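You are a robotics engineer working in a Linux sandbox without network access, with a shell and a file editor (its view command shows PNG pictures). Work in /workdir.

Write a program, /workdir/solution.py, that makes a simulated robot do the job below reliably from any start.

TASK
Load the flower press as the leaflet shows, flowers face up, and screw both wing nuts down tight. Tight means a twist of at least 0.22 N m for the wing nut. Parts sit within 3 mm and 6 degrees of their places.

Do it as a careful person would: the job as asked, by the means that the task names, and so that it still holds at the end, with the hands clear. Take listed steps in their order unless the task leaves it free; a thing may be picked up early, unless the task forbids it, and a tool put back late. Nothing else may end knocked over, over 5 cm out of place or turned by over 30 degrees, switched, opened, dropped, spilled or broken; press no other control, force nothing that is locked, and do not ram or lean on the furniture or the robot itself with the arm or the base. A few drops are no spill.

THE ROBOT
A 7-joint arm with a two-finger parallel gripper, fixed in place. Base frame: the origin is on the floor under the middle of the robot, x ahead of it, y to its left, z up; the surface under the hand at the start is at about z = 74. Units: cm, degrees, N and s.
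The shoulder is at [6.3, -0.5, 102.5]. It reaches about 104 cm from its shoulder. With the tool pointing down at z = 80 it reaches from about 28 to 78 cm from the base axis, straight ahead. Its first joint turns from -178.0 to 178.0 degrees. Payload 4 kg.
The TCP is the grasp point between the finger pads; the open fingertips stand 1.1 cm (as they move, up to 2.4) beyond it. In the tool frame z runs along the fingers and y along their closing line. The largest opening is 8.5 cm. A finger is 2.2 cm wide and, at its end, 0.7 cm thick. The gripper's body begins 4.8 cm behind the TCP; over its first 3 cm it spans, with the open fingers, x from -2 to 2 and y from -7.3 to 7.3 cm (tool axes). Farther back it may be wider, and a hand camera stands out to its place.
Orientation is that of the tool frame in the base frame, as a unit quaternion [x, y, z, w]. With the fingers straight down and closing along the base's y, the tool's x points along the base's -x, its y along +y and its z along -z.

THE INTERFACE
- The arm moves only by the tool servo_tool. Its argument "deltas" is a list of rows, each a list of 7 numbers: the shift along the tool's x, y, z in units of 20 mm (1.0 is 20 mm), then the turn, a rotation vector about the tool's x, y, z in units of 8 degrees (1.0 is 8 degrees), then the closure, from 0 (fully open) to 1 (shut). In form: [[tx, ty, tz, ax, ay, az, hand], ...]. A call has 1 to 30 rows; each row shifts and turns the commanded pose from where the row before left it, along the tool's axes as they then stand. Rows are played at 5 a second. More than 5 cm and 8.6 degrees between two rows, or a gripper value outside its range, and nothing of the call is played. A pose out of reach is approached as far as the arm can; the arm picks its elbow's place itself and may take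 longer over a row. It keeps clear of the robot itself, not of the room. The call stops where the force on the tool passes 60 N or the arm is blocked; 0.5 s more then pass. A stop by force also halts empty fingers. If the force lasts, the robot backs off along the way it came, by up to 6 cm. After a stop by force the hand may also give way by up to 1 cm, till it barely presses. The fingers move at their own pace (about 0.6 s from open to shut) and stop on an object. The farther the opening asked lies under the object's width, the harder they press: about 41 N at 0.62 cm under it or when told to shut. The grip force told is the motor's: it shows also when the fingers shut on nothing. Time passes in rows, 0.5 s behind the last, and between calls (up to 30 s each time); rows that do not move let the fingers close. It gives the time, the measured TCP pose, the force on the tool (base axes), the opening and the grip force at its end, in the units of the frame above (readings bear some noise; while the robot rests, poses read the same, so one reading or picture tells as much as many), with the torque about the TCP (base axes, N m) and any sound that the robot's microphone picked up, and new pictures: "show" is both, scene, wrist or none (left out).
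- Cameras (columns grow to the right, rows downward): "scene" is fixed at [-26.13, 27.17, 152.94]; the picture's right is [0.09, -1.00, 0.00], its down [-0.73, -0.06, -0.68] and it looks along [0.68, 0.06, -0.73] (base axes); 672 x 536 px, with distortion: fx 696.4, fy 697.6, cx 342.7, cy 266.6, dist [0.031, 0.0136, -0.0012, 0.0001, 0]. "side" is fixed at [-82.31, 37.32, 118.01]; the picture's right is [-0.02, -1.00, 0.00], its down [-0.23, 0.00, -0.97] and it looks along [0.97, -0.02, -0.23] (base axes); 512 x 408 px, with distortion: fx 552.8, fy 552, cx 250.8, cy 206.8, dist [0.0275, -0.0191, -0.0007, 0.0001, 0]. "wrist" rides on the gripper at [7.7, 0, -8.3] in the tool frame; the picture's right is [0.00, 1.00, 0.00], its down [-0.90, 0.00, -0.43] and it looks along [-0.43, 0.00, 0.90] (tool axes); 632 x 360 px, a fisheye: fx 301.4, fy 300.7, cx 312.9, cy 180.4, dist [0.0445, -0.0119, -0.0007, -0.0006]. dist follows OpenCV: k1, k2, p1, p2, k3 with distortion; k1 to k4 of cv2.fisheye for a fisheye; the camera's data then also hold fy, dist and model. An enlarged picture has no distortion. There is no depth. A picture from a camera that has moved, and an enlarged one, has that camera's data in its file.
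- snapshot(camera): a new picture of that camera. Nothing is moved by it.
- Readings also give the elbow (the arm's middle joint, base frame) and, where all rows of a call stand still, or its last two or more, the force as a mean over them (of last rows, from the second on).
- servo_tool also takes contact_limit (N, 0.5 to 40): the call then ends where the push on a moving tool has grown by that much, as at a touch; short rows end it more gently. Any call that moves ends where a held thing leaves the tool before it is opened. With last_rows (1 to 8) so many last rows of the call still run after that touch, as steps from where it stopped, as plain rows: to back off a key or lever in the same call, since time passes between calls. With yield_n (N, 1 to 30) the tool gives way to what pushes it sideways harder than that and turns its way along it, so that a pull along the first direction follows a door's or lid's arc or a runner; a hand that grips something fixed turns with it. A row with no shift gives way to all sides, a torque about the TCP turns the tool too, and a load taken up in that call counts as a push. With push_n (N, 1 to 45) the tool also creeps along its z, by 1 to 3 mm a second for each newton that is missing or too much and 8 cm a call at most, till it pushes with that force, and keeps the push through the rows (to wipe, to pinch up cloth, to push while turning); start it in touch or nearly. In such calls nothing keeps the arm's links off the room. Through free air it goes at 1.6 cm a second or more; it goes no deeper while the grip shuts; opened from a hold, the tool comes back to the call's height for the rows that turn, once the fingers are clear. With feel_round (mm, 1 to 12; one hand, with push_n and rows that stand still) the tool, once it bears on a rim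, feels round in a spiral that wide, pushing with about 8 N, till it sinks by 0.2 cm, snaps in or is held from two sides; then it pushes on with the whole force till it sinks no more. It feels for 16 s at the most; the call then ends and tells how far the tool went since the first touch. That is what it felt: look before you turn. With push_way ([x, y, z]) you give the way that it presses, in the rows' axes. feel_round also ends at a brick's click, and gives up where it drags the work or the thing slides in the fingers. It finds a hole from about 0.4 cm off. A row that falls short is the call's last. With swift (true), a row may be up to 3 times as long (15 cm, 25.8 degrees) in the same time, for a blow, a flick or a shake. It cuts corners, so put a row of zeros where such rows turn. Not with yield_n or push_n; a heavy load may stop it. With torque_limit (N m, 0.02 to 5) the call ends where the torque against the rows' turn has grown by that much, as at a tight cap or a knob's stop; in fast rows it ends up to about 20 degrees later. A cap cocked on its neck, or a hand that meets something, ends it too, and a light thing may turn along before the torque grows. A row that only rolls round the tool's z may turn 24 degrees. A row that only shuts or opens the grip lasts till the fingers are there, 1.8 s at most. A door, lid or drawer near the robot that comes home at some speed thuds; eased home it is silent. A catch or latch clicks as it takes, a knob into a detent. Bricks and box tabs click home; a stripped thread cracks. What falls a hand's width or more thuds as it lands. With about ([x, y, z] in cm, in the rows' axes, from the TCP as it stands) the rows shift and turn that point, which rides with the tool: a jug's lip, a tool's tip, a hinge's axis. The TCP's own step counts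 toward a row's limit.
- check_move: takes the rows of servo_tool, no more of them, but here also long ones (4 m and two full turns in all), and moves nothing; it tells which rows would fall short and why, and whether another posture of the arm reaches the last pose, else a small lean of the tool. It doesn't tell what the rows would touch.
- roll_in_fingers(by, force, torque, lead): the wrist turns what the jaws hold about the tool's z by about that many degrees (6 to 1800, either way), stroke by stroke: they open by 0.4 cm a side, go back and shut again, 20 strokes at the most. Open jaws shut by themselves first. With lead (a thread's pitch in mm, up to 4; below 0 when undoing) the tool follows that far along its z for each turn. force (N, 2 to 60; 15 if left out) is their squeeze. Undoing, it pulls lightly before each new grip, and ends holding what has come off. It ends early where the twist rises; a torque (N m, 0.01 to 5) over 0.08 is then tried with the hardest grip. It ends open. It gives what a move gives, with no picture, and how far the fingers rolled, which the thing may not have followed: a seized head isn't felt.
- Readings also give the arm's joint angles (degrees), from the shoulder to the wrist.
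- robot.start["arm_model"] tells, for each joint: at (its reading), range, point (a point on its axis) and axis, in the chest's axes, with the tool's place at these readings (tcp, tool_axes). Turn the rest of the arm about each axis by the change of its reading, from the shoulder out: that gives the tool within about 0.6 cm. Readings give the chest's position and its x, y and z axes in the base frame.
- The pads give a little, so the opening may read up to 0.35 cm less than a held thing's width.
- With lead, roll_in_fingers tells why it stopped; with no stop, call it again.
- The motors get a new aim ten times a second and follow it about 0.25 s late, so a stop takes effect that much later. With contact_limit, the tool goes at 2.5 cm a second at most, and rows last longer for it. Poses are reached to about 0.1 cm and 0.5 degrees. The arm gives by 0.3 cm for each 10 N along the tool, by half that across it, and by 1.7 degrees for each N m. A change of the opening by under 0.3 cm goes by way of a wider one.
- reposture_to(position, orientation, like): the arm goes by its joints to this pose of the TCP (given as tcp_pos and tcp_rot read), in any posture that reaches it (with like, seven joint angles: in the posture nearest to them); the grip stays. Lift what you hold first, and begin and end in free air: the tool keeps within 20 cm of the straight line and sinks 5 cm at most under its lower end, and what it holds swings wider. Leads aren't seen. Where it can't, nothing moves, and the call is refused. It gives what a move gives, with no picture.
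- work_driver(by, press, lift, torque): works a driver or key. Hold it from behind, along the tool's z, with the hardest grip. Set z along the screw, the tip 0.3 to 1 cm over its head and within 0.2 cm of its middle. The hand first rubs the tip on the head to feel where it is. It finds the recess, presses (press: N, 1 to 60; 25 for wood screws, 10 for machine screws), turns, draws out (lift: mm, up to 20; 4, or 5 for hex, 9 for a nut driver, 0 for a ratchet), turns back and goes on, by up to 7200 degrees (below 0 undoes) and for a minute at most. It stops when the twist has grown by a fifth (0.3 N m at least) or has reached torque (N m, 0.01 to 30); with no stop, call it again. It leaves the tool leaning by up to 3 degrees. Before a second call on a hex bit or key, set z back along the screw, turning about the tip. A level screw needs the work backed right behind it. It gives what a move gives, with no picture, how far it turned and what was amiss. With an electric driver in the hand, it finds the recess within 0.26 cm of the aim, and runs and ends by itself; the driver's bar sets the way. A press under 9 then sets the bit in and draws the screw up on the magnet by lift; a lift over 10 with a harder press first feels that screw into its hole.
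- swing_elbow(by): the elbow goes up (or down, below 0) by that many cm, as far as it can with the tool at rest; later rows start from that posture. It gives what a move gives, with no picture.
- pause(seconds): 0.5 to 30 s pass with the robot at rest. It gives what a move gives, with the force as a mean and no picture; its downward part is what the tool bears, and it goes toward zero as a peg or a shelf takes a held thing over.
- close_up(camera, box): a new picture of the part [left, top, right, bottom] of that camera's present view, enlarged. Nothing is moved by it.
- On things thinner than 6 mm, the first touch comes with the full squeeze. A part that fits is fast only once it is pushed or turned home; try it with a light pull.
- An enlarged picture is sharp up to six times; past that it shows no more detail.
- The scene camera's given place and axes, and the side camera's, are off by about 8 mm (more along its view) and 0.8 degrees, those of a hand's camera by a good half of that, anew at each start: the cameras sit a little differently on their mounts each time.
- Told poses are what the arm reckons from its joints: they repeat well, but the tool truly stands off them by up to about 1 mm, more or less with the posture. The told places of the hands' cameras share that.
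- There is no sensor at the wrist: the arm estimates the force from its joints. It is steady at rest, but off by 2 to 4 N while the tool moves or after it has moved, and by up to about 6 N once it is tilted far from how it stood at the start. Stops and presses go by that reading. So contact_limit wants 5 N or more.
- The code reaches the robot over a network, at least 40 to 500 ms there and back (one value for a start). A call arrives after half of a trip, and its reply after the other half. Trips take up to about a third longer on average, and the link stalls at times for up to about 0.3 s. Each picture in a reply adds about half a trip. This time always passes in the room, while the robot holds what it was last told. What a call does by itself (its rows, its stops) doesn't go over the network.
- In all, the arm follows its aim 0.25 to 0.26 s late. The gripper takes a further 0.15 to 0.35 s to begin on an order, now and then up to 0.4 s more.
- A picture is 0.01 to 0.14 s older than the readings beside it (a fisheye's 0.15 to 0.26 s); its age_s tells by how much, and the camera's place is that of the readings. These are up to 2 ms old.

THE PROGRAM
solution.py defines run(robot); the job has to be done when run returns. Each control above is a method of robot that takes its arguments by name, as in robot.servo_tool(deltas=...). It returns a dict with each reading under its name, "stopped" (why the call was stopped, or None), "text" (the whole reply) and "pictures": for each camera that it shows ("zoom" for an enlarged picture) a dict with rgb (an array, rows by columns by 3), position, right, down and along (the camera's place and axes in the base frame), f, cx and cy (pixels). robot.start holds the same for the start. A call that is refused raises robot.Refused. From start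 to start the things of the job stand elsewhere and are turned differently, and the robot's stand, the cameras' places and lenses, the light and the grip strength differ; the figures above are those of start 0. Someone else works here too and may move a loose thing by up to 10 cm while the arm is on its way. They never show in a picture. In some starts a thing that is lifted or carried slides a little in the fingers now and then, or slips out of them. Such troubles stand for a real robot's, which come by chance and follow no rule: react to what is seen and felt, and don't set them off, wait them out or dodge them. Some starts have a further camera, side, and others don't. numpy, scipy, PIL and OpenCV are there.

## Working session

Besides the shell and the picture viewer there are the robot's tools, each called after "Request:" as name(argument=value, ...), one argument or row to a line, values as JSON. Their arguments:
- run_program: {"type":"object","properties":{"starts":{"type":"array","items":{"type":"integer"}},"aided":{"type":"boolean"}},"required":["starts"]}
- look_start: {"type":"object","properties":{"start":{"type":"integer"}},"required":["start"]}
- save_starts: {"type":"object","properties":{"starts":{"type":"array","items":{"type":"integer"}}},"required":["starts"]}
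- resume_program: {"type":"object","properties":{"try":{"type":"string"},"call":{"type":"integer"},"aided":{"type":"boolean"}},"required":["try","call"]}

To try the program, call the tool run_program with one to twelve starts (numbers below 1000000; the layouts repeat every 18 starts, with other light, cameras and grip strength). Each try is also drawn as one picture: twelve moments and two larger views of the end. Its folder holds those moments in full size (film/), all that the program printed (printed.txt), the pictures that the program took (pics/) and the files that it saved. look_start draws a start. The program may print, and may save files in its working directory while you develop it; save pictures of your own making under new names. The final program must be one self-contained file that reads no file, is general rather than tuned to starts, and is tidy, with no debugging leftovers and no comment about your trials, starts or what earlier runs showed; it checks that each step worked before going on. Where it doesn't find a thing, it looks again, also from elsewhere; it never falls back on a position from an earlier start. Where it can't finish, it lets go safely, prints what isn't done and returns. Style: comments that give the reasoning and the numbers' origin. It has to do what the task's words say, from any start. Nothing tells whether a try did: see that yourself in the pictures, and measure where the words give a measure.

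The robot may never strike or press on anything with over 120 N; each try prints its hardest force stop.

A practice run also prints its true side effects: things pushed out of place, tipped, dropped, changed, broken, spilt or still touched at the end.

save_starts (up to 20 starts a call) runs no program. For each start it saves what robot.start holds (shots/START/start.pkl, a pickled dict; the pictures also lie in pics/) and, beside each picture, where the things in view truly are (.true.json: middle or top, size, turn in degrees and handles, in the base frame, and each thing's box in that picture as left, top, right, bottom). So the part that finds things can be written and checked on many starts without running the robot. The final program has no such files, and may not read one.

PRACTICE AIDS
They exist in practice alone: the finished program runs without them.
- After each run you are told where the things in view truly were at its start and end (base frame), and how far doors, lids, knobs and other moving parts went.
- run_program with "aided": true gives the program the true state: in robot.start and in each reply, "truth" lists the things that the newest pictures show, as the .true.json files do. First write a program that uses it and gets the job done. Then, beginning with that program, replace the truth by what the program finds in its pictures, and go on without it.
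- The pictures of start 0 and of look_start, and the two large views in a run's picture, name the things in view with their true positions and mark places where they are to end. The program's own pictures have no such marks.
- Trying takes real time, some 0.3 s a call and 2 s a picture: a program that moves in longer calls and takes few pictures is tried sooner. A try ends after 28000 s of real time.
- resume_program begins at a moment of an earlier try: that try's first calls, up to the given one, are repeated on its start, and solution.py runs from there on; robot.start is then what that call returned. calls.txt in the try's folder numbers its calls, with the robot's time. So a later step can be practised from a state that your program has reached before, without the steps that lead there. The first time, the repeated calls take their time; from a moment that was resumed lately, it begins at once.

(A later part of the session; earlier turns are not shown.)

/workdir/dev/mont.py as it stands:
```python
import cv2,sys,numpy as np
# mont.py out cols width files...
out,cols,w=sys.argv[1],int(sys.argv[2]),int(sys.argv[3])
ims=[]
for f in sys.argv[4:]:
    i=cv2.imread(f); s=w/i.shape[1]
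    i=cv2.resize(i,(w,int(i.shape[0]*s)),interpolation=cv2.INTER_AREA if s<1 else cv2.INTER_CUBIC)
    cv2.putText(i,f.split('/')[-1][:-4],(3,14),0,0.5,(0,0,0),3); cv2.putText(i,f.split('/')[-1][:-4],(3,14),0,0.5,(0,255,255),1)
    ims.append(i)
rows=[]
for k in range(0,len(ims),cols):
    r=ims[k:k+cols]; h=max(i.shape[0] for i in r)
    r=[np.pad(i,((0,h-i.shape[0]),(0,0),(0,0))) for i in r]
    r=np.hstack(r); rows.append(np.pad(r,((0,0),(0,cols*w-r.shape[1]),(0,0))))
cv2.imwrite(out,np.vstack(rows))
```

Request:
run_program(
  starts=[50,51,52,53,54,55,56,57,58,59,60,61],
)

```text
start 50: the program ran to its end; ended at 1462 s after 702 calls; force stops 0; side effects: none; picture: runs/033_start50/film.png
truly, at the start (base frame, cm): felt pad middle [21.4, 35.5, 76.2], turned -45.0 degrees; yellow flower card middle [58.8, 9.3, 76.1], turned -45.0 degrees; felt pad middle [27.0, 41.2, 76.2], turned -45.0 degrees; blue flower card middle [53.2, 3.7, 76.1], turned -45.0 degrees; felt pad middle [32.7, 46.8, 76.2], turned -45.0 degrees; pink flower card middle [64.5, 15.0, 76.1], turned -45.0 degrees; felt pad middle [38.3, 52.5, 76.2], turned -45.0 degrees; press lid middle [70.1, 20.6, 76.5], turned -45.0 degrees; rubber buffer middle [40.7, 32.1, 75.6], turned 109.0 degrees; washer middle [41.2, 27.4, 76.2], turned 135.0 degrees; rubber buffer middle [46.0, 45.3, 75.6], turned 48.0 degrees; washer middle [45.1, 23.5, 76.2], turned 135.0 degrees; wing nut middle [48.9, 21.1, 76.1], turned -57.0 degrees; wing nut middle [38.5, 24.5, 76.1], turned -14.0 degrees
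truly, at the end (base frame, cm): felt pad middle [49.8, 32.1, 78.8], turned -45.0 degrees; yellow flower card middle [49.8, 32.1, 77.1], turned -44.0 degrees; felt pad middle [49.8, 32.2, 78.1], turned -45.0 degrees; blue flower card middle [49.9, 32.2, 77.8], turned -44.0 degrees; felt pad middle [49.8, 32.1, 76.8], turned -44.0 degrees; pink flower card middle [49.7, 32.2, 78.5], turned -45.0 degrees; felt pad middle [49.8, 32.1, 77.5], turned -44.0 degrees; press lid middle [49.8, 32.1, 79.5], turned -45.0 degrees; rubber buffer middle [54.0, 28.0, 80.4], turned 65.0 degrees; washer middle [41.4, 26.6, 75.9], turned 139.0 degrees; rubber buffer middle [45.6, 36.3, 80.4], turned 34.0 degrees; washer middle [45.0, 23.5, 76.2], turned 127.0 degrees; wing nut middle [48.9, 21.1, 76.1], turned -57.0 degrees; wing nut middle [38.5, 24.5, 76.1], turned -14.0 degrees; press base middle [49.8, 32.2, 78.5], turned -45.0 degrees; press board middle [53.4, 35.7, 75.1], turned -45.0 degrees
#269 Trying again: the buffer does not go onto the studs.
#336 Trying again: the buffer does not go onto the studs.
#418 Trying again: the fingers did not close on the washer.
#453 Trying again: the fingers did not close on the washer.
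#485 Trying again: the fingers did not close on the washer.
#527 Trying again: the fingers did not close on the washer.
#563 Trying again: the fingers did not close on the washer.
#594 Trying again: the fingers did not close on the washer.
#638 Trying again: the fingers did not close on the washer.
#669 Trying again: the fingers did not close on the washer.
#701 Stopped: the fingers did not close on the washer. Not done: washer, washer, wing nut, wing nut.
#702 end cpu 213

start 51: the program ran to its end; ended at 1164 s after 499 calls; force stops 0; side effects: none; picture: runs/033_start51/film.png
truly, at the start (base frame, cm): felt pad middle [17.8, 39.0, 76.2], turned -45.0 degrees; yellow flower card middle [55.3, 12.9, 76.1], turned -45.0 degrees; felt pad middle [23.5, 44.7, 76.2], turned -45.0 degrees; blue flower card middle [49.6, 7.2, 76.1], turned -45.0 degrees; felt pad middle [29.1, 50.3, 76.2], turned -45.0 degrees; pink flower card middle [61.0, 18.5, 76.1], turned -45.0 degrees; felt pad middle [34.8, 56.0, 76.2], turned -45.0 degrees; press lid middle [66.6, 24.2, 76.5], turned -45.0 degrees; rubber buffer middle [57.7, 36.9, 75.6], turned -85.0 degrees; washer middle [37.6, 31.0, 76.2], turned 135.0 degrees; rubber buffer middle [43.6, 49.2, 75.6], turned -168.0 degrees; washer middle [41.6, 27.0, 76.2], turned 135.0 degrees; wing nut middle [27.7, 25.9, 76.1], turned 144.0 degrees; wing nut middle [32.2, 28.0, 76.1], turned 78.0 degrees; press base middle [46.3, 35.7, 78.5], turned -45.0 degrees; press board middle [49.9, 39.2, 75.1], turned -45.0 degrees
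truly, at the end (base frame, cm): felt pad middle [46.4, 35.8, 78.9], turned -45.0 degrees; yellow flower card middle [46.3, 35.8, 77.1], turned -44.0 degrees; felt pad middle [46.4, 35.7, 78.2], turned -45.0 degrees; blue flower card middle [46.4, 35.7, 77.8], turned -45.0 degrees; felt pad middle [46.4, 35.8, 76.8], turned -44.0 degrees; pink flower card middle [46.4, 35.7, 78.5], turned -45.0 degrees; felt pad middle [46.4, 35.7, 77.5], turned -45.0 degrees; press lid middle [46.4, 35.8, 79.6], turned -45.0 degrees; rubber buffer middle [50.5, 31.7, 80.5], turned -92.0 degrees; washer middle [42.2, 39.9, 81.0], turned 137.0 degrees; rubber buffer middle [42.2, 39.9, 80.5], turned 180.0 degrees; washer middle [50.6, 31.6, 81.0], turned 138.0 degrees; wing nut middle [50.5, 31.6, 82.0], turned -146.0 degrees; wing nut middle [42.1, 39.9, 82.0], turned -136.0 degrees; press base middle [46.3, 35.7, 78.5], turned -45.0 degrees; press board middle [49.9, 39.3, 75.1], turned -45.0 degrees
#498 The press is loaded and both wing nuts are tight.
#499 end cpu 152

start 52: the program ran to its end; ended at 1153 s after 549 calls; force stops 0; side effects: none; picture: runs/033_start52/film.png
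truly, at the start (base frame, cm): felt pad middle [21.4, 35.5, 76.2], turned -45.0 degrees; yellow flower card middle [58.8, 9.3, 76.1], turned -45.0 degrees; felt pad middle [27.0, 41.2, 76.2], turned -45.0 degrees; blue flower card middle [53.2, 3.7, 76.1], turned -45.0 degrees; felt pad middle [32.7, 46.8, 76.2], turned -45.0 degrees; pink flower card middle [64.5, 15.0, 76.1], turned -45.0 degrees; felt pad middle [38.3, 52.5, 76.2], turned -45.0 degrees; press lid middle [70.1, 20.6, 76.5], turned -45.0 degrees; rubber buffer middle [62.9, 31.6, 75.6], turned -62.0 degrees; washer middle [41.2, 27.4, 76.2], turned 135.0 degrees; rubber buffer middle [41.3, 33.2, 75.6], turned 0.0 degrees; washer middle [45.1, 23.5, 76.2], turned 135.0 degrees; wing nut middle [50.6, 15.1, 76.1], turned 35.0 degrees; wing nut middle [59.4, 23.6, 76.1], turned 54.0 degrees; press base middle [49.9, 32.2, 78.5], turned -45.0 degrees; press board middle [53.4, 35.7, 75.1], turned -45.0 degrees
truly, at the end (base frame, cm): felt pad middle [49.8, 32.3, 78.9], turned -45.0 degrees; yellow flower card middle [49.8, 32.3, 77.1], turned -45.0 degrees; felt pad middle [49.8, 32.3, 78.2], turned -45.0 degrees; blue flower card middle [49.8, 32.3, 77.8], turned -45.0 degrees; felt pad middle [49.9, 32.3, 76.8], turned -45.0 degrees; pink flower card middle [49.8, 32.3, 78.5], turned -45.0 degrees; felt pad middle [49.9, 32.2, 77.5], turned -45.0 degrees; press lid middle [49.9, 32.3, 79.6], turned -45.0 degrees; rubber buffer middle [54.0, 28.1, 80.5], turned -64.0 degrees; washer middle [45.6, 36.4, 81.0], turned 130.0 degrees; rubber buffer middle [45.6, 36.4, 80.5], turned -8.0 degrees; washer middle [54.0, 28.1, 81.0], turned 131.0 degrees; wing nut middle [54.0, 28.1, 82.0], turned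 120.0 degrees; wing nut middle [45.7, 36.4, 82.0], turned -134.0 degrees; press base middle [49.8, 32.3, 78.5], turned -45.0 degrees; press board middle [53.4, 35.7, 75.1], turned -45.0 degrees
#70 Trying again: there was no room to take the yellow card.
#548 The press is loaded and both wing nuts are tight.
#549 end cpu 173

start 53: the program ran to its end; ended at 968 s after 507 calls; force stops 0; side effects: none; picture: runs/033_start53/film.png
truly, at the start (base frame, cm): felt pad middle [28.4, 42.6, 76.2], turned -45.0 degrees; yellow flower card middle [65.9, 16.4, 76.1], turned -45.0 degrees; felt pad middle [34.1, 48.2, 76.2], turned -45.0 degrees; blue flower card middle [60.2, 10.7, 76.1], turned -45.0 degrees; felt pad middle [39.7, 53.9, 76.2], turned -45.0 degrees; pink flower card middle [71.6, 22.1, 76.1], turned -45.0 degrees; felt pad middle [45.4, 59.5, 76.2], turned -45.0 degrees; press lid middle [77.2, 27.7, 76.5], turned -45.0 degrees; rubber buffer middle [56.3, 22.9, 75.6], turned -4.0 degrees; washer middle [48.2, 34.5, 76.2], turned 135.0 degrees; rubber buffer middle [68.7, 36.4, 75.6], turned 100.0 degrees; washer middle [52.2, 30.5, 76.2], turned 135.0 degrees; wing nut middle [38.2, 30.3, 76.1], turned -119.0 degrees; wing nut middle [46.1, 22.1, 76.1], turned 169.0 degrees
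truly, at the end (base frame, cm): felt pad middle [56.9, 39.3, 78.9], turned -45.0 degrees; yellow flower card middle [56.8, 39.3, 77.1], turned -45.0 degrees; felt pad middle [56.9, 39.4, 78.2], turned -45.0 degrees; blue flower card middle [56.9, 39.3, 77.8], turned -45.0 degrees; felt pad middle [56.9, 39.3, 76.8], turned -45.0 degrees; pink flower card middle [56.9, 39.4, 78.5], turned -45.0 degrees; felt pad middle [56.9, 39.3, 77.5], turned -45.0 degrees; press lid middle [56.8, 39.4, 79.6], turned -45.0 degrees; rubber buffer middle [61.1, 35.2, 80.5], turned 2.0 degrees; washer middle [52.8, 43.5, 81.0], turned 145.0 degrees; rubber buffer middle [52.8, 43.5, 80.5], turned 92.0 degrees; washer middle [61.1, 35.2, 81.0], turned 144.0 degrees; wing nut middle [52.7, 43.5, 82.0], turned -69.0 degrees; wing nut middle [61.1, 35.2, 82.0], turned -64.0 degrees; press base middle [56.9, 39.3, 78.5], turned -45.0 degrees; press board middle [60.5, 42.8, 75.1], turned -45.0 degrees
#506 The press is loaded and both wing nuts are tight.
#507 end cpu 149

start 54: the program ran to its end; ended at 1069 s after 551 calls; force stops 0; side effects: none; picture: runs/033_start54/film.png
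truly, at the start (base frame, cm): felt pad middle [17.8, 39.0, 76.2], turned -45.0 degrees; yellow flower card middle [55.3, 12.9, 76.1], turned -45.0 degrees; felt pad middle [23.5, 44.7, 76.2], turned -45.0 degrees; blue flower card middle [49.6, 7.2, 76.1], turned -45.0 degrees; felt pad middle [29.1, 50.3, 76.2], turned -45.0 degrees; pink flower card middle [61.0, 18.5, 76.1], turned -45.0 degrees; felt pad middle [34.8, 56.0, 76.2], turned -45.0 degrees; press lid middle [66.6, 24.2, 76.5], turned -45.0 degrees; rubber buffer middle [23.9, 26.0, 74.9], turned 126.0 degrees; washer middle [37.6, 31.0, 76.2], turned 135.0 degrees; rubber buffer middle [48.9, 22.8, 75.6], turned -49.0 degrees; washer middle [41.6, 27.0, 76.2], turned 135.0 degrees; wing nut middle [34.6, 39.9, 76.1], turned 174.0 degrees; wing nut middle [36.6, 15.7, 76.1], turned -44.0 degrees; press base middle [46.3, 35.7, 78.5], turned -45.0 degrees; press board middle [49.9, 39.2, 75.1], turned -45.0 degrees
truly, at the end (base frame, cm): felt pad middle [46.5, 35.7, 78.9], turned -45.0 degrees; yellow flower card middle [46.4, 35.7, 77.1], turned -45.0 degrees; felt pad middle [46.5, 35.7, 78.2], turned -45.0 degrees; blue flower card middle [46.4, 35.7, 77.8], turned -45.0 degrees; felt pad middle [46.4, 35.6, 76.8], turned -45.0 degrees; pink flower card middle [46.4, 35.7, 78.5], turned -45.0 degrees; felt pad middle [46.4, 35.7, 77.5], turned -45.0 degrees; press lid middle [46.4, 35.7, 79.6], turned -45.0 degrees; rubber buffer middle [50.6, 31.6, 80.5], turned 6.0 degrees; washer middle [42.3, 39.9, 81.0], turned 119.0 degrees; rubber buffer middle [42.3, 39.9, 80.5], turned -36.0 degrees; washer middle [50.6, 31.6, 81.0], turned 128.0 degrees; wing nut middle [42.2, 39.9, 82.0],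 turned -62.0 degrees; wing nut middle [50.6, 31.5, 82.0], turned -68.0 degrees; press base middle [46.4, 35.7, 78.5], turned -45.0 degrees; press board middle [49.9, 39.3, 75.1], turned -45.0 degrees
#550 The press is loaded and both wing nuts are tight.
#551 end cpu 151

start 55: the program ran to its end; ended at 972 s after 511 calls; force stops 0; side effects: none; picture: runs/033_start55/film.png
truly, at the start (base frame, cm): felt pad middle [24.9, 39.0, 76.2], turned -45.0 degrees; yellow flower card middle [62.4, 12.9, 76.1], turned -45.0 degrees; felt pad middle [30.5, 44.7, 76.2], turned -45.0 degrees; blue flower card middle [56.7, 7.2, 76.1], turned -45.0 degrees; felt pad middle [36.2, 50.3, 76.2], turned -45.0 degrees; pink flower card middle [68.0, 18.5, 76.1], turned -45.0 degrees; felt pad middle [41.9, 56.0, 76.2], turned -45.0 degrees; press lid middle [73.7, 24.2, 76.5], turned -45.0 degrees; rubber buffer middle [50.7, 45.7, 75.6], turned 125.0 degrees; washer middle [44.7, 31.0, 76.2], turned 135.0 degrees; rubber buffer middle [60.5, 39.0, 75.6], turned -86.0 degrees; washer middle [48.6, 27.0, 76.2], turned 135.0 degrees; wing nut middle [36.2, 30.8, 76.1], turned -176.0 degrees; wing nut middle [73.4, 10.3, 76.1], turned -140.0 degrees; press base middle [53.4, 35.7, 78.5], turned -45.0 degrees; press board middle [56.9, 39.2, 75.1], turned -45.0 degrees
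truly, at the end (base frame, cm): felt pad middle [53.3, 35.8, 78.9], turned -45.0 degrees; yellow flower card middle [53.4, 35.7, 77.1], turned -45.0 degrees; felt pad middle [53.4, 35.7, 78.2], turned -45.0 degrees; blue flower card middle [53.4, 35.7, 77.8], turned -45.0 degrees; felt pad middle [53.4, 35.7, 76.8], turned -45.0 degrees; pink flower card middle [53.4, 35.7, 78.5], turned -45.0 degrees; felt pad middle [53.4, 35.7, 77.5], turned -45.0 degrees; press lid middle [53.4, 35.7, 79.6], turned -45.0 degrees; rubber buffer middle [49.2, 39.9, 80.5], turned 126.0 degrees; washer middle [49.2, 39.9, 81.0], turned 128.0 degrees; rubber buffer middle [57.6, 31.7, 80.5], turned -64.0 degrees; washer middle [57.6, 31.7, 81.0], turned 130.0 degrees; wing nut middle [49.2, 39.9, 82.0], turned -58.0 degrees; wing nut middle [57.6, 31.6, 82.0], turned -72.0 degrees; press base middle [53.4, 35.8, 78.5], turned -45.0 degrees; press board middle [56.9, 39.2, 75.1], turned -45.0 degrees
#510 The press is loaded and both wing nuts are tight.
#511 end cpu 153

start 56: the program ran to its end; ended at 1055 s after 555 calls; force stops 0; side effects: none; picture: runs/033_start56/film.png
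truly, at the start (base frame, cm): felt pad middle [21.4, 49.6, 76.2], turned -45.0 degrees; yellow flower card middle [58.8, 23.5, 76.1], turned -45.0 degrees; felt pad middle [27.0, 55.3, 76.2], turned -45.0 degrees; blue flower card middle [53.2, 17.8, 76.1], turned -45.0 degrees; felt pad middle [32.7, 61.0, 76.2], turned -45.0 degrees; pink flower card middle [64.5, 29.1, 76.1], turned -45.0 degrees; felt pad middle [38.3, 66.6, 76.2], turned -45.0 degrees; press lid middle [70.1, 34.8, 76.5], turned -45.0 degrees; rubber buffer middle [29.1, 39.4, 75.6], turned -154.0 degrees; washer middle [41.2, 41.6, 76.2], turned 135.0 degrees; rubber buffer middle [58.8, 37.8, 75.6], turned 142.0 degrees; washer middle [45.1, 37.6, 76.2], turned 135.0 degrees; wing nut middle [35.1, 43.0, 76.1], turned -60.0 degrees; wing nut middle [47.0, 57.7, 76.1], turned 132.0 degrees; press base middle [49.9, 46.3, 78.5], turned -45.0 degrees
truly, at the end (base frame, cm): felt pad middle [49.9, 46.5, 78.9], turned -45.0 degrees; yellow flower card middle [49.9, 46.4, 77.1], turned -45.0 degrees; felt pad middle [49.9, 46.4, 78.2], turned -45.0 degrees; blue flower card middle [49.9, 46.5, 77.8], turned -45.0 degrees; felt pad middle [49.9, 46.4, 76.8], turned -45.0 degrees; pink flower card middle [49.9, 46.4, 78.5], turned -45.0 degrees; felt pad middle [50.0, 46.4, 77.5], turned -45.0 degrees; press lid middle [49.9, 46.5, 79.6], turned -45.0 degrees; rubber buffer middle [54.1, 42.3, 80.5], turned -153.0 degrees; washer middle [45.7, 50.6, 81.0], turned 98.0 degrees; rubber buffer middle [45.7, 50.6, 80.5], turned 131.0 degrees; washer middle [54.1, 42.3, 81.0], turned 127.0 degrees; wing nut middle [54.0, 42.2, 82.0], turned 40.0 degrees; wing nut middle [45.7, 50.6, 82.0],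 turned -135.0 degrees; press base middle [49.9, 46.4, 78.5], turned -45.0 degrees; press board middle [53.4, 49.9, 75.1], turned -45.0 degrees
#64 Trying again: there was no room to take the yellow card.
#302 Trying again: the washer does not lie on its seat.
#554 The press is loaded and both wing nuts are tight.
#555 end cpu 169

start 57: the program ran to its end; ended at 978 s after 512 calls; force stops 0; side effects: none; picture: runs/033_start57/film.png
truly, at the start (base frame, cm): felt pad middle [14.3, 49.6, 76.2], turned -45.0 degrees; yellow flower card middle [51.8, 23.5, 76.1], turned -45.0 degrees; felt pad middle [19.9, 55.3, 76.2], turned -45.0 degrees; blue flower card middle [46.1, 17.8, 76.1], turned -45.0 degrees; felt pad middle [25.6, 61.0, 76.2], turned -45.0 degrees; pink flower card middle [57.4, 29.1, 76.1], turned -45.0 degrees; felt pad middle [31.3, 66.6, 76.2], turned -45.0 degrees; press lid middle [63.1, 34.8, 76.5], turned -45.0 degrees; rubber buffer middle [45.5, 31.6, 75.6], turned -67.0 degrees; washer middle [34.1, 41.6, 76.2], turned 135.0 degrees; rubber buffer middle [31.5, 25.8, 74.4], turned -36.0 degrees; washer middle [38.0, 37.6, 76.2], turned 135.0 degrees; wing nut middle [26.7, 29.9, 74.9], turned -17.0 degrees; wing nut middle [22.1, 34.8, 75.1], turned 25.0 degrees; press base middle [42.8, 46.3, 78.5], turned -45.0 degrees
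truly, at the end (base frame, cm): felt pad middle [42.7, 46.4, 78.9], turned -45.0 degrees; yellow flower card middle [42.7, 46.4, 77.1], turned -45.0 degrees; felt pad middle [42.8, 46.5, 78.2], turned -45.0 degrees; blue flower card middle [42.7, 46.5, 77.8], turned -45.0 degrees; felt pad middle [42.7, 46.4, 76.8], turned -45.0 degrees; pink flower card middle [42.7, 46.5, 78.5], turned -45.0 degrees; felt pad middle [42.7, 46.4, 77.5], turned -45.0 degrees; press lid middle [42.8, 46.4, 79.6], turned -45.0 degrees; rubber buffer middle [38.6, 50.6, 80.5], turned -61.0 degrees; washer middle [38.6, 50.5, 81.0], turned 126.0 degrees; rubber buffer middle [46.9, 42.2, 80.5], turned -53.0 degrees; washer middle [47.0, 42.3, 81.0], turned 121.0 degrees; wing nut middle [38.6, 50.6, 82.0], turned 36.0 degrees; wing nut middle [46.9, 42.2, 82.0], turned 120.0 degrees; press base middle [42.8, 46.4, 78.5], turned -45.0 degrees; press board middle [46.3, 49.9, 75.1], turned -45.0 degrees
#511 The press is loaded and both wing nuts are tight.
#512 end cpu 152

start 58: the program ran to its end; ended at 914 s after 491 calls; force stops 0; side effects: none; picture: runs/033_start58/film.png
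truly, at the start (base frame, cm): felt pad middle [17.8, 39.0, 76.2], turned -45.0 degrees; yellow flower card middle [55.3, 12.9, 76.1], turned -45.0 degrees; felt pad middle [23.5, 44.7, 76.2], turned -45.0 degrees; blue flower card middle [49.6, 7.2, 76.1], turned -45.0 degrees; felt pad middle [29.1, 50.3, 76.2], turned -45.0 degrees; pink flower card middle [61.0, 18.5, 76.1], turned -45.0 degrees; felt pad middle [34.8, 56.0, 76.2], turned -45.0 degrees; press lid middle [66.6, 24.2, 76.5], turned -45.0 degrees; rubber buffer middle [57.4, 36.6, 75.6], turned -126.0 degrees; washer middle [37.6, 31.0, 76.2], turned 135.0 degrees; rubber buffer middle [52.5, 37.5, 75.6], turned 160.0 degrees; washer middle [41.6, 27.0, 76.2], turned 135.0 degrees; wing nut middle [34.9, 40.6, 76.1], turned -51.0 degrees; wing nut middle [25.6, 27.2, 76.1], turned 89.0 degrees; press base middle [46.3, 35.7, 78.5], turned -45.0 degrees; press board middle [49.9, 39.2, 75.1], turned -45.0 degrees
truly, at the end (base frame, cm): felt pad middle [46.3, 35.7, 78.9], turned -45.0 degrees; yellow flower card middle [46.4, 35.7, 77.1], turned -44.0 degrees; felt pad middle [46.3, 35.8, 78.2], turned -45.0 degrees; blue flower card middle [46.3, 35.8, 77.8], turned -44.0 degrees; felt pad middle [46.4, 35.7, 76.8], turned -45.0 degrees; pink flower card middle [46.3, 35.8, 78.5], turned -45.0 degrees; felt pad middle [46.3, 35.7, 77.5], turned -45.0 degrees; press lid middle [46.3, 35.8, 79.6], turned -45.0 degrees; rubber buffer middle [50.6, 31.6, 80.5], turned -127.0 degrees; washer middle [42.2, 39.8, 81.0], turned 130.0 degrees; rubber buffer middle [42.2, 39.8, 80.5], turned 147.0 degrees; washer middle [50.6, 31.6, 81.0], turned 113.0 degrees; wing nut middle [42.2, 39.9, 82.0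], turned 45.0 degrees; wing nut middle [50.6, 31.6, 82.0], turned 125.0 degrees; press base middle [46.4, 35.7, 78.5], turned -45.0 degrees; press board middle [49.9, 39.2, 75.1], turned -45.0 degrees
#490 The press is loaded and both wing nuts are tight.
#491 end cpu 153

start 59: the program ran to its end; ended at 1098 s after 510 calls; force stops 0; side effects: none; picture: runs/033_start59/film.png
truly, at the start (base frame, cm): felt pad middle [28.4, 35.5, 76.2], turned -45.0 degrees; yellow flower card middle [65.9, 9.3, 76.1], turned -45.0 degrees; felt pad middle [34.1, 41.2, 76.2], turned -45.0 degrees; blue flower card middle [60.2, 3.7, 76.1], turned -45.0 degrees; felt pad middle [39.7, 46.8, 76.2], turned -45.0 degrees; pink flower card middle [71.6, 15.0, 76.1], turned -45.0 degrees; felt pad middle [45.4, 52.5, 76.2], turned -45.0 degrees; press lid middle [77.2, 20.6, 76.5], turned -45.0 degrees; rubber buffer middle [49.1, 39.3, 75.6], turned -25.0 degrees; washer middle [48.2, 27.4, 76.2], turned 135.0 degrees; rubber buffer middle [52.8, 19.2, 75.6], turned 145.0 degrees; washer middle [52.2, 23.5, 76.2], turned 135.0 degrees; wing nut middle [37.7, 24.8, 76.1], turned -141.0 degrees; wing nut middle [38.7, 18.0, 74.9], turned -85.0 degrees
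truly, at the end (base frame, cm): felt pad middle [56.9, 32.2, 78.9], turned -44.0 degrees; yellow flower card middle [57.0, 32.2, 77.1], turned -44.0 degrees; felt pad middle [56.9, 32.2, 78.2], turned -44.0 degrees; blue flower card middle [56.9, 32.3, 77.8], turned -44.0 degrees; felt pad middle [57.0, 32.1, 76.8], turned -44.0 degrees; pink flower card middle [56.9, 32.2, 78.5], turned -44.0 degrees; felt pad middle [57.0, 32.1, 77.5], turned -44.0 degrees; press lid middle [56.9, 32.2, 79.6], turned -44.0 degrees; rubber buffer middle [52.8, 36.3, 80.5], turned -22.0 degrees; washer middle [52.8, 36.3, 81.0], turned 128.0 degrees; rubber buffer middle [61.2, 28.1, 80.5], turned 138.0 degrees; washer middle [61.2, 28.1, 81.0], turned 125.0 degrees; wing nut middle [52.8, 36.3, 82.0], turned -69.0 degrees; wing nut middle [61.2, 28.0, 82.0], turned 18.0 degrees; press base middle [57.0, 32.2, 78.5], turned -45.0 degrees; press board middle [60.5, 35.7, 75.1], turned -45.0 degrees
#509 The press is loaded and both wing nuts are tight.
#510 end cpu 147

start 60: the program ran to its end; ended at 1063 s after 511 calls; force stops 0; side effects: none; picture: runs/033_start60/film.png
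truly, at the start (base frame, cm): felt pad middle [24.9, 32.0, 76.2], turned -45.0 degrees; yellow flower card middle [62.4, 5.8, 76.1], turned -45.0 degrees; felt pad middle [30.5, 37.6, 76.2], turned -45.0 degrees; blue flower card middle [56.7, 0.1, 76.1], turned -45.0 degrees; felt pad middle [36.2, 43.3, 76.2], turned -45.0 degrees; pink flower card middle [68.0, 11.5, 76.1], turned -45.0 degrees; felt pad middle [41.9, 48.9, 76.2], turned -45.0 degrees; press lid middle [73.7, 17.1, 76.5], turned -45.0 degrees; rubber buffer middle [54.6, 12.7, 75.6], turned 134.0 degrees; washer middle [44.7, 23.9, 76.2], turned 135.0 degrees; rubber buffer middle [45.5, 15.5, 75.6], turned -54.0 degrees; washer middle [48.6, 19.9, 76.2], turned 135.0 degrees; wing nut middle [42.8, 31.2, 76.1], turned 18.0 degrees; wing nut middle [45.5, 10.5, 76.1], turned -46.0 degrees; press base middle [53.4, 28.6, 78.5], turned -45.0 degrees; press board middle [56.9, 32.2, 75.1], turned -45.0 degrees
truly, at the end (base frame, cm): felt pad middle [53.5, 28.7, 78.9], turned -45.0 degrees; yellow flower card middle [53.4, 28.7, 77.1], turned -45.0 degrees; felt pad middle [53.5, 28.7, 78.2], turned -45.0 degrees; blue flower card middle [53.5, 28.7, 77.8], turned -45.0 degrees; felt pad middle [53.4, 28.7, 76.8], turned -45.0 degrees; pink flower card middle [53.5, 28.7, 78.5], turned -45.0 degrees; felt pad middle [53.4, 28.7, 77.5], turned -45.0 degrees; press lid middle [53.5, 28.7, 79.6], turned -45.0 degrees; rubber buffer middle [57.6, 24.6, 80.5], turned 126.0 degrees; washer middle [49.3, 32.8, 81.0], turned 127.0 degrees; rubber buffer middle [49.3, 32.9, 80.5], turned -67.0 degrees; washer middle [57.6, 24.6, 81.0], turned 125.0 degrees; wing nut middle [49.2, 32.8, 82.0],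 turned 109.0 degrees; wing nut middle [57.6, 24.5, 82.0], turned 10.0 degrees; press base middle [53.4, 28.7, 78.5], turned -45.0 degrees; press board middle [56.9, 32.2, 75.1], turned -45.0 degrees
#510 The press is loaded and both wing nuts are tight.
#511 end cpu 150

start 61: the program ran to its end; ended at 1006 s after 532 calls; force stops 0; side effects: none; picture: runs/033_start61/film.png
truly, at the start (base frame, cm): felt pad middle [24.9, 39.0, 76.2], turned -45.0 degrees; yellow flower card middle [62.4, 12.9, 76.1], turned -45.0 degrees; felt pad middle [30.5, 44.7, 76.2], turned -45.0 degrees; blue flower card middle [56.7, 7.2, 76.1], turned -45.0 degrees; felt pad middle [36.2, 50.3, 76.2], turned -45.0 degrees; pink flower card middle [68.0, 18.5, 76.1], turned -45.0 degrees; felt pad middle [41.9, 56.0, 76.2], turned -45.0 degrees; press lid middle [73.7, 24.2, 76.5], turned -45.0 degrees; rubber buffer middle [43.6, 36.3, 75.6], turned -9.0 degrees; washer middle [44.7, 31.0, 76.2], turned 135.0 degrees; rubber buffer middle [46.7, 15.8, 75.6], turned -81.0 degrees; washer middle [48.6, 27.0, 76.2], turned 135.0 degrees; wing nut middle [57.1, 24.3, 76.1], turned -115.0 degrees; wing nut middle [48.1, 8.5, 74.9], turned 149.0 degrees; press base middle [53.4, 35.7, 78.5], turned -45.0 degrees; press board middle [56.9, 39.2, 75.1], turned -45.0 degrees
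truly, at the end (base frame, cm): felt pad middle [53.4, 35.8, 78.9], turned -44.0 degrees; yellow flower card middle [53.5, 35.8, 77.1], turned -45.0 degrees; felt pad middle [53.4, 35.8, 78.2], turned -45.0 degrees; blue flower card middle [53.5, 35.8, 77.8], turned -45.0 degrees; felt pad middle [53.5, 35.8, 76.8], turned -45.0 degrees; pink flower card middle [53.5, 35.8, 78.5], turned -45.0 degrees; felt pad middle [53.4, 35.8, 77.5], turned -45.0 degrees; press lid middle [53.5, 35.8, 79.6], turned -45.0 degrees; rubber buffer middle [49.3, 39.9, 80.5], turned -12.0 degrees; washer middle [49.3, 40.0, 81.0], turned 149.0 degrees; rubber buffer middle [57.6, 31.7, 80.5], turned -90.0 degrees; washer middle [57.6, 31.7, 81.0], turned 146.0 degrees; wing nut middle [49.2, 40.0, 82.0], turned -57.0 degrees; wing nut middle [57.6, 31.6, 82.0], turned -163.0 degrees; press base middle [53.4, 35.8, 78.5], turned -45.0 degrees; press board middle [56.9, 39.3, 75.1], turned -45.0 degrees
#531 The press is loaded and both wing nuts are tight.
#532 end cpu 154
```

```bash
cd /workdir; cat dev/g.sh dev/c.sh; dev/g.sh 033_start50 "MOUNT|calibrate|find_studs|check_seated (felt|lid)|FIT.*check_seated" 190 | head -50; for s in 51 52 53 54 55 56 57 58 59 60 61; do grep -h "MOUNT" runs/033_start$s/trace.txt | cut -c1-150;  grep -h "FIT.*calibrate" runs/033_start$s/trace.txt | tail -1| cut -c1-150; done
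```

```text
#!/bin/bash
# g.sh run regex [width]: filtered, compacted trace
grep -E "$2" /workdir/runs/$1/trace.txt | sed -e 's/  */ /g; s/\[ /[/g; s/ \]/]/g; s/PRINT Trying again/--/; s/ cpu.*//' | sed -E 's/([0-9]\.[0-9][0-9])[0-9]+/\1/g; s/(yaw -?[0-9]+)\.[0-9]+/\1/g; s/(tilt -?[0-9]+)\.[0-9]+/\1/g' | cut -c1-${3:-160}
#!/bin/bash
# c.sh run from to [width]: very compact trace
awk -v a="#$2 " -v b="#$3 " 'index($0,a){f=1} f{print} index($0,b){exit}' /workdir/runs/$1/trace.txt | grep -v "look r\|FIT.*best_pose\|^>>" | sed -e 's/  */ /g; s/\[ /[/g; s/ \]/]/g; s/\[.mean force.*//; s/ T\[[^]]*\]//; s/ j\[[^]]*\]//; s/ t[0-9.]* / /; s/; the commanded.*//; s/.push_way.: \[[^]]*\]//' | sed -E 's/([0-9]\.[0-9][0-9])[0-9]+/\1/g' | cut -c1-${4:-150}
>> calibrate 0
MOUNT [4, 4, 4, 4, 4, 4, 2, 2] [8.18 0.40 -8.3] [0.22 -0.31 -0.26] 0.10
FIT 1 calibrate other share 0.08 at [-17.34 -6.16 24.64] yaw 178 tilt 179 moved [-0. 0. 0.05] [0. 0. 0.]
FIT 2 calibrate other share 0.08 at [-17.34 -6.16 24.27] yaw 178 tilt 179 moved [0. -0.00 -0.11] [0. 0. 0.]
FIT 3 calibrate other share 0.08 at [-17.34 -6.16 24.10] yaw 178 tilt 179 moved [0. -0. -0.07] [0. 0. 0.]
FIT 4 calibrate other share 0.08 at [-17.34 -6.16 24.10] yaw 178 tilt 179 moved [-0. 0.00 0.11] [0. 0. 0.]
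FIT 5 calibrate other share 0.08 at [-17.34 -6.16 23.85] yaw 178 tilt 179 moved [-0. 0. 0.07] [0. 0. 0.]
FIT 6 calibrate other share 0.04 at [-17.34 -6.16 23.59] yaw 178 tilt 179 moved [-0. 0. 0.00] [0. 0. 0.]
FIT 7 calibrate other share 0.12 at [-17.34 -6.16 23.40] yaw 178 tilt 179 moved [-0. 0. 0.02] [0. 0. 0.]
FIT 8 calibrate other share 0.08 at [-17.33 -6.16 23.22] yaw 178 tilt 179 moved [-0. 0. 0.04] [0. 0. 0.]
FIT 9 calibrate other share 0.08 at [-17.33 -6.16 22.93] yaw 178 tilt 179 moved [0. -0. -0.04] [0. 0. 0.]
FIT 10 calibrate other share 0.08 at [-17.33 -6.16 22.78] yaw 178 tilt 179 moved [-0. 0. 0.] [0. 0. 0.]
FIT 11 calibrate other share 0.04 at [-17.33 -6.16 22.68] yaw 178 tilt 179 moved [-0. 0.00 0.09] [0. 0. 0.]
FIT 12 calibrate other share 0.08 at [-17.33 -6.16 22.39] yaw 178 tilt 179 moved [-0. 0. 0.01] [0. 0. 0.]
FIT 13 calibrate other share 0.08 at [-17.33 -6.16 22.15] yaw 178 tilt 179 moved [0. -0. -0.02] [0. 0. 0.]
FIT 14 calibrate other share 1.00 at [-17.33 -6.16 21.6] yaw 178 tilt 179 moved [0.00 -0.00 -0.38] [0. 0. 0.]
>> find_studs 0
FIT 42 find_studs other share 0.83 at [-0.00 0.05 -0.01] yaw 0 tilt 0 moved [-0.00 -0.00 -0.01] [0. 0. 0.]
>> check_seated felt pad 0 0
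FIT 92 check_seated other share 0.91 at [-0.00 0.07 -0.01] yaw 0 tilt 0 moved [0.01 0.01 0.] [0. 0. 0.4]
FIT 93 check_seated felt pad share 0.88 at [0.02 0.03 1.39] yaw 0 tilt 0 moved [-0.00 -0.04 0.00] [-0.1 0.1 0.5]
FIT 98 check_seated other share 0.89 at [0.01 0.09 -0.01] yaw 0 tilt 0 moved [0.02 0.00 0.] [0. 0. -0.1]
FIT 99 check_seated yellow card share 0.89 at [0.04 0.05 1.83] yaw 0 tilt 0 moved [-0.00 -0.05 0.03] [0. -0.1 0.3]
>> check_seated felt pad 0 0
FIT 104 check_seated other share 0.93 at [0.03 0.08 -0.01] yaw 0 tilt 0 moved [0.00 -0.01 0.] [0. 0. -0.]
FIT 105 check_seated felt pad share 0.91 at [0.06 0.08 2.09] yaw 0 tilt 0 moved [0.02 -0.02 0.03] [0. -0.2 0.7]
FIT 110 check_seated other share 0.91 at [0.02 0.08 -0.01] yaw 0 tilt 0 moved [-0.00 0.00 0.] [0. 0. -0.1]
FIT 111 check_seated blue card share 0.91 at [0.05 0.11 2.53] yaw 0 tilt 0 moved [0.04 0.00 0.06] [-0.2 0.1 0.3]
>> check_seated felt pad 0 0
FIT 116 check_seated other share 0.91 at [0.01 0.06 -0.01] yaw 0 tilt 0 moved [-0.01 0.00 0.] [0. 0. -0.1]
FIT 117 check_seated felt pad share 0.76 at [-0.00 0.07 2.77] yaw 0 tilt 0 moved [-0.00 0.01 0.04] [0. -0.2 0.2]
FIT 122 check_seated other share 0.90 at [0.02 0.07 -0.01] yaw 0 tilt 0 moved [0.01 -0.00 0.] [0. 0. -0.]
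FIT 123 check_seated pink card share 0.92 at [-0.04 0.01 3.16] yaw -0 tilt 0 moved [-0.09 0.00 0.03] [-0. -0.2 -0.3]
>> check_seated felt pad 0 0
FIT 128 check_seated other share 0.88 at [0.04 0.07 -0.01] yaw 0 tilt 0 moved [0.00 -0.01 0.] [0. 0. -0.]
FIT 129 check_seated felt pad share 0.91 at [0.08 0.03 3.46] yaw 0 tilt 0 moved [0.00 -0.05 0.06] [0. -0.1 -0.1]
>> check_seated lid 0 0
FIT 134 check_seated other share 0.92 at [0.01 0.06 -0.01] yaw 0 tilt 0 moved [-0.01 0.01 0.] [0. 0. 0.1]
FIT 135 check_seated lid share 0.95 at [0.03 0.02 3.79] yaw 0 tilt 0 moved [-0.02 -0.03 -0.00] [0.1 -0.3 0.2]
FIT 156 check_seated buffer share 0.10 at [-5.79 0.04 4.78] yaw 0 tilt 0 moved [0.05 0.02 -0.01] [0. -0. 0.]
FIT 185 check_seated buffer share 0.08 at [-5.85 0.08 4.82] yaw 0 tilt 0 moved [0.06 0.09 0.02] [-0. -0. -0.]
FIT 196 check_seated buffer share 0.86 at [-5.90 -0.09 4.79] yaw 0 tilt 0 moved [-0.18 -0.03 -0.00] [-0.2 0.1 -0.]
FIT 202 check_seated buffer share 0.80 at [5.93 -0.05 4.81] yaw 0 tilt 0 moved [-0.09 -0.05 0.01] [-0.2 0.1 -0.]
FIT 205 check_seated washer share 0.73 at [-5.88 -0.12 5.46] yaw 0 tilt 0 moved [-0.12 -0.05 -0.13] [0.1 0.1 -0.]
FIT 216 check_seated washer share 0.75 at [-5.96 -0.02 5.47] yaw 0 tilt 0 moved [-0.11 0.06 -0.12] [-0. 0.1 0.]
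FIT 227 check_seated washer share 0.20 at [-5.91 -0.12 5.62] yaw 0 tilt 0 moved [-0.14 -0.03 0.02] [-0. -0. 0.]
FIT 261 check_seated washer share 0.70 at [-6.02 -0.16 5.43] yaw 0 tilt 0 moved [-0.24 0.00 -0.16] [0.1 -0.1 0.]
FIT 268 check_seated washer share 0.73 at [-5.91 -0.11 5.46] yaw 0 tilt 0 moved [-0.14 -0.03 -0.13] [0.1 0.1 -0.]
FIT 279 check_seated washer share 0.75 at [-5.97 -0.02 5.44] yaw 0 tilt 0 moved [-0.11 0.06 -0.15] [-0. 0.1 0.]
FIT 314 check_seated washer share 0.70 at [-6.00 -0.14 5.46] yaw 0 tilt 0 moved [-0.22 0.00 -0.13] [0. -0.1 0.]
MOUNT [4, 4, 4, 4, 4, 3, 7, 2, 3] [ 7.83  -0.268 -8.3  ] [ 0.024  0.148 -0.025] 0.1648538608229586
FIT 10 calibrate other share 1.00 at [-14.669  -3.709  22.438] yaw -179.55 tilt 179.63 moved [ 0.001  0.002 -0.288] [-0. -0.  0.]
MOUNT [3, 3, 4, 4, 3, 4, 4, 3, 2] [ 7.273 -0.008 -8.3  ] [-0.35  -0.165  0.087] 0.12213356990883995
FIT 4 calibrate other share 1.00 at [-0.122 -5.636 23.725] yaw 90.22 tilt 179.94 moved [-0.     0.    -0.316] [-0.  0.  0.]
MOUNT [4, 3, 2, 4, 7, 3, 4, 3, 3] [ 7.187 -0.345 -8.3  ] [-0.277 -0.118  0.058] 0.15429651374478226
FIT 4 calibrate other share 1.00 at [-1.312 -4.814 23.631] yaw 90.47 tilt 179.84 moved [-0.001 -0.    -0.348] [ 0. -0.  0.]
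MOUNT [4, 4, 3, 4, 4, 3, 3, 2] [ 7.577  0.202 -8.3  ] [ 0.175  0.407 -0.532] 0.0842380298837071
FIT 7 calibrate other share 0.96 at [-16.877  -5.625  23.043] yaw -179.31 tilt 179.88 moved [-0.     0.001 -0.361] [ 0. -0. -0.]
MOUNT [3, 2, 4, 4, 4, 2, 4, 3] [ 8.4   -0.198 -8.3  ] [ 0.26   0.121 -0.616] 0.1407032138757529
FIT 9 calibrate other share 1.00 at [ 0.024 -5.789 22.737] yaw 91.24 tilt 179.80 moved [ 0.001  0.    -0.329] [-0.  0.  0.]
MOUNT [4, 4, 4, 4, 3, 6, 3, 2, 2] [ 7.513  0.035 -8.3  ] [ 0.406 -0.563 -0.021] 0.13713456276192915
FIT 7 calibrate other share 0.88 at [-19.145  -5.903  23.207] yaw 179.66 tilt 179.69 moved [ 0.     0.001 -0.222] [ 0.  0. -0.]
MOUNT [4, 4, 4, 4, 4, 4, 7, 3, 2] [ 7.803 -0.044 -8.3  ] [ 0.124 -0.097  0.027] 0.12727992526295395
FIT 14 calibrate other share 1.00 at [-18.97   -7.138  21.707] yaw 179.55 tilt 179.84 moved [ 0.     0.001 -0.308] [ 0.  0. -0.]
MOUNT [4, 3, 3, 4, 3, 4, 4, 2] [ 7.627 -0.291 -8.3  ] [ 0.037 -0.533 -0.141] 0.09044326220457322
FIT 8 calibrate other share 1.00 at [ 0.559 -6.079 22.98 ] yaw 91.82 tilt 179.59 moved [-0.002 -0.001 -0.253] [-0. -0. -0.]
MOUNT [2, 4, 3, 4, 7, 2, 4, 4, 3] [ 8.031 -0.053 -8.3  ] [ 0.477 -0.03   0.043] 0.12715378880628236
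FIT 8 calibrate other share 0.83 at [-0.509 -5.15  23.078] yaw 90.38 tilt 179.60 moved [-0.001  0.001 -0.224] [ 0. -0.  0.]
MOUNT [4, 3, 4, 4, 3, 3, 2, 2] [ 7.462 -0.28  -8.3  ] [0.035 0.391 0.341] 0.10066334789739528
FIT 6 calibrate other share 1.00 at [-18.255  -5.439  23.346] yaw -179.59 tilt 179.73 moved [ 0.001  0.    -0.314] [-0. -0.  0.]
MOUNT [2, 4, 3, 3, 3, 4, 4, 3] [ 7.803  0.339 -8.3  ] [-0.409 -0.158  0.064] 0.08182453353541064
FIT 7 calibrate other share 1.00 at [ 1.512 -5.726 23.202] yaw 91.17 tilt 179.89 moved [ 0.    -0.    -0.169] [-0. -0.  0.]
```

```bash
cd /workdir; dev/c.sh 033_start50 232 270 170; echo ......; dev/c.sh 033_start50 408 419 170
```

```text
 #232 settle n=3 p[40.73, 32.14, 78.1] F[0.2, -0.5, -1.7] gap 2.99 0.1 
 #233 settle n=3 p[40.73, 32.14, 78.11] F[0.0, -0.5, -1.6] gap 2.99 0.1 
 #234 settle n=3 p[40.71, 32.24, 78.05] F[0.7, -1.6, -1.8] gap 2.99 0.1 
 #235 settle n=3 p[40.71, 32.24, 78.07] F[0.5, -1.5, -1.6] gap 2.99 0.1 
 #236 settle n=3 p[40.7, 32.13, 78.05] F[0.4, -1.7, -0.5] gap 2.99 0.1 
 #237 settle n=3 p[40.68, 32.24, 78.06] F[0.5, -0.5, -0.4] gap 2.99 0.1 
 #238 grip n=1 p[40.68, 32.24, 78.06] F[0.8, -0.5, -0.5] gap 1.9 19.4 
 #239 follow n=5 p[40.7, 32.2, 79.57] F[0.8, 0.4, -0.6] gap 1.9 20.1 
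 #240 follow n=11 p[45.23, 35.78, 86.16] F[0.5, -0.8, -0.2] gap 1.9 20.1 
FIT 138 look_in_hand buffer share 0.93 at [-5.72 -0.86 8.28] yaw -80.14 tilt 4.41 moved [-0.08 0.00 0.11] [4.4 -0.1 -0.]
FIT 139 sight_stud other share 0.86 at [-5.79 -0.02 -0.01] yaw 0.21 tilt 0.00 moved [-0.00 -0. 0.] [0. 0. -0.]
 #242 follow n=5 p[45.61, 36.29, 84.85] F[-0.6, 0.0, -0.5] gap 1.9 20.1 
 #243 settle n=3 p[45.69, 36.35, 84.87] F[-0.6, 0.2, -0.9] gap 1.9 19.4 
 #244 settle n=3 p[45.68, 36.26, 84.85] F[-0.6, -0.1, -0.9] gap 1.9 19.6 
 #245 settle n=3 p[45.62, 36.33, 84.8] F[0.6, -0.5, -0.5] gap 1.9 19.0 
 #246 settle n=3 p[45.71, 36.34, 84.82] F[0.3, 0.1, -1.2] gap 1.9 19.2 
 #247 settle n=3 p[45.69, 36.25, 84.84] F[0.8, 0.4, -0.9] gap 1.9 19.7 
 #248 settle n=3 p[45.7, 36.25, 84.83] F[0.8, 0.5, -1.0] gap 1.9 20.2 
 #249 follow n=11 {'contact_limit': 6} p[45.6, 36.3, 84.59] F[0.1, -0.4, -0.3] gap 1.9 19.6 stopped in row 6: the force on the tool changed by as much as was asked
 #250 follow n=7 p[45.59, 36.3, 86.57] F[0.4, -0.4, -1.1] gap 1.9 19.9 
 #251 follow n=6 p[45.16, 35.52, 85.99] F[0.2, 0.1, -1.1] gap 1.9 19.5 
FIT 140 look_in_hand buffer share 0.31 at [-5.63 -0.76 8.40] yaw -79.57 tilt 1.99 moved [0.10 0.13 0.30] [-1.1 -1.2 0.1]
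FIT 141 look_in_hand buffer share 0.92 at [-5.84 -1.11 8.09] yaw -79.82 tilt 0.26 moved [-0.69 -0.54 -1.10] [0.2 0. -0.2]
FIT 142 look_in_hand buffer share 0.92 at [-5.84 -1.11 8.09] yaw -79.44 tilt 0.24 moved [-0.72 -0.58 -1.17] [0.2 -12. 0.2]
FIT 143 sight_stud other share 0.86 at [-5.82 0.00 -0.01] yaw 0.21 tilt 0.00 moved [-0.00 -0.00 0.] [0. 0. -0.]
 #253 follow n=5 p[45.64, 36.34, 84.97] F[0.5, -0.3, -1.2] gap 1.9 20.0 
 #254 settle n=3 p[45.65, 36.37, 84.84] F[0.4, 0.3, -1.1] gap 1.9 19.6 
 #255 settle n=3 p[45.73, 36.36, 84.87] F[0.6, -0.5, -0.7] gap 1.9 19.7 
 #256 settle n=3 p[45.64, 36.32, 84.81] F[0.5, -0.1, -0.9] gap 1.9 19.9 
 #257 follow n=11 {'contact_limit': 6} p[45.64, 36.32, 84.58] F[0.8, -0.4, -0.2] gap 1.9 19.8 stopped in row 6: the force on the tool changed by as much as was asked
 #258 follow n=7 p[45.61, 36.35, 86.53] F[0.0, -0.9, -1.6] gap 1.9 19.8 
 #259 follow n=6 p[45.16, 35.55, 86.09] F[-0.6, 0.2, -1.6] gap 1.9 19.7 
FIT 144 look_in_hand buffer share 0.32 at [-5.68 -1.49 7.77] yaw -75.96 tilt 19.50 moved [-0.47 -0.38 -0.42] [-1.7 -19.6 3.5]
FIT 145 look_in_hand buffer share 0.62 at [-5.77 -0.91 8.79] yaw -79.45 tilt 32.96 moved [-0.29 -0.14 -0.22] [-0.5 -9.1 0.4]
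FIT 146 look_in_hand buffer share 0.93 at [-5.82 -1.09 8.20] yaw -79.73 tilt 0.37 moved [-0.57 -0.40 -0.99] [-0.1 -0.1 -0.]
FIT 147 look_in_hand buffer share 0.93 at [-5.82 -1.09 8.20] yaw -79.56 tilt 0.38 moved [-0.67 -0.55 -1.05] [-0.1 -12.1 0.2]
FIT 148 sight_stud other share 0.86 at [-5.80 -0.00 -0.01] yaw 0.21 tilt 0.00 moved [0.00 -0.02 0.] [0. 0. -0.]
 #261 follow n=5 p[45.71, 36.32, 84.91] F[0.7, -0.8, -1.2] gap 1.9 19.4 
 #262 settle n=3 p[45.67, 36.32, 84.81] F[1.1, -0.7, -1.1] gap 1.9 20.1 
 #263 follow n=11 {'contact_limit': 6} p[45.69, 36.33, 84.58] F[-0.3, -0.8, 0.9] gap 1.9 19.0 stopped in row 6: the force on the tool changed by as much as was asked
 #264 follow n=7 p[45.68, 36.32, 86.53] F[1.2, -0.3, 0.0] gap 1.9 19.9 
 #265 follow n=6 p[45.16, 35.52, 86.09] F[-0.1, 1.1, -1.7] gap 1.9 19.3 
FIT 149 look_in_hand buffer share 0.31 at [-5.6 -0.59 8.75] yaw -78.73 tilt 4.08 moved [0.24 0.22 0.55] [0.4 -4. 0.9]
FIT 150 look_in_hand buffer share 0.93 at [-5.82 -1.12 8.22] yaw -79.67 tilt 0.22 moved [-0.57 -0.4 -0.97] [-0.1 0.1 -0.]
FIT 151 look_in_hand buffer share 0.92 at [-5.82 -1.12 8.22] yaw -79.57 tilt 0.20 moved [-0.68 -0.54 -1.03] [-0.1 -11.9 0.1]
FIT 152 sight_stud other share 0.87 at [-5.81 -0.00 -0.01] yaw 0.21 tilt 0.00 moved [-0.01 0.00 0.] [0. 0. -0.]
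 #267 follow n=5 p[45.67, 36.28, 84.85] F[0.0, 0.1, -0.8] gap 1.9 20.2 
 #268 follow n=11 {'contact_limit': 6} p[45.69, 36.3, 84.57] F[0.2, 0.3, -0.8] gap 1.9 19.7 stopped in row 6: the force on the tool changed by as much as was asked
 #269 follow n=7 p[45.67, 36.3, 86.55] F[0.0, -0.3, -1.5] gap 1.9 19.7 
!! thread_on: the buffer does not go onto the studs
!! fit_next: the buffer does not go onto the studs
PRINT Trying again: the buffer does not go onto the studs.
 #270 follow n=7 p[45.67, 36.34, 88.54] F[0.3, -0.9, -1.6] gap 1.9 19.9 
......
 #408 grip n=1 p[53.86, 28.09, 82.89] F[0.7, 0.5, -0.5] gap 2.99 0.1 
 #409 follow n=7 p[53.86, 28.09, 85.88] F[0.3, -0.8, -1.3] gap 2.99 0.0 
 #410 grip n=1 p[53.85, 28.09, 85.86] F[0.2, -0.7, -1.2] gap 8.53 0.1 
 #411 follow n=4 p[53.57, 26.17, 89.2] F[0.1, -0.4, -0.7] gap 8.53 0.1 
FIT 202 check_seated buffer share 0.80 at [5.93 -0.05 4.81] yaw 0.21 tilt 0.21 moved [-0.09 -0.05 0.01] [-0.2 0.1 -0.]
GRASP washer w 1.91 open 3.01 tool [-2.74 -9.46 3.06] yaw 120.10 tilt 180.00 roll -37 in hand [0. 0. 2.15] yaw 75.00 tilt 180.00 next 0.0
 #413 grip n=1 p[53.57, 26.18, 89.21] F[0.1, -0.7, -0.8] gap 3.03 0.1 
 #414 follow n=8 p[41.27, 27.59, 81.52] F[1.0, -0.2, -1.3] gap 3.03 0.1 
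FIT 203 take washer share 0.98 at [-2.73 -9.50 0.92] yaw 45.10 tilt 0.15 moved [-0.02 -0.04 0.01] [0.1 0.1 -0.]
FIT 204 take washer share 0.98 at [-2.73 -9.50 0.92] yaw 45.10 tilt 0.15 moved [-0.02 -0.04 -0.05] [0.1 0.1 0.]
 #416 follow n=12 {'contact_limit': 7} p[41.17, 27.57, 78.73] F[-0.4, -0.1, -0.9] gap 3.03 0.1 
 #417 settle n=3 p[41.19, 27.56, 78.63] F[-0.3, -0.2, -0.4] gap 3.03 0.2 
 #418 grip n=1 p[41.26, 27.51, 78.75] F[0.8, -1.2, 2.6] gap 1.22 0.0 
!! take: the fingers did not close on the washer
!! fit_next: the fingers did not close on the washer
PRINT Trying again: the fingers did not close on the washer.
 #419 follow n=11 p[41.23, 27.46, 90.33] F[-0.4, -1.1, -1.1] gap 1.29 0.0 
```

```bash
cd /workdir; ls runs/033_start50/fits | grep calibrate | tail -1; ls runs/033_start57/fits | grep calibrate | tail -1; ls runs/033_start50/fits | grep "_41[0-9]_\|_24[0-9]_"; python3 dev/mont.py tmp/m.png 2 632 runs/033_start50/fits/014_*calibrate.jpg runs/033_start57/fits/014_*calibrate.jpg
```

```text
014_18_calibrate.jpg
014_17_calibrate.jpg
138_241_look_in_hand.jpg
139_241_sight_stud.jpg
202_412_check_seated.jpg
203_415_take.jpg
204_415_take.jpg
```

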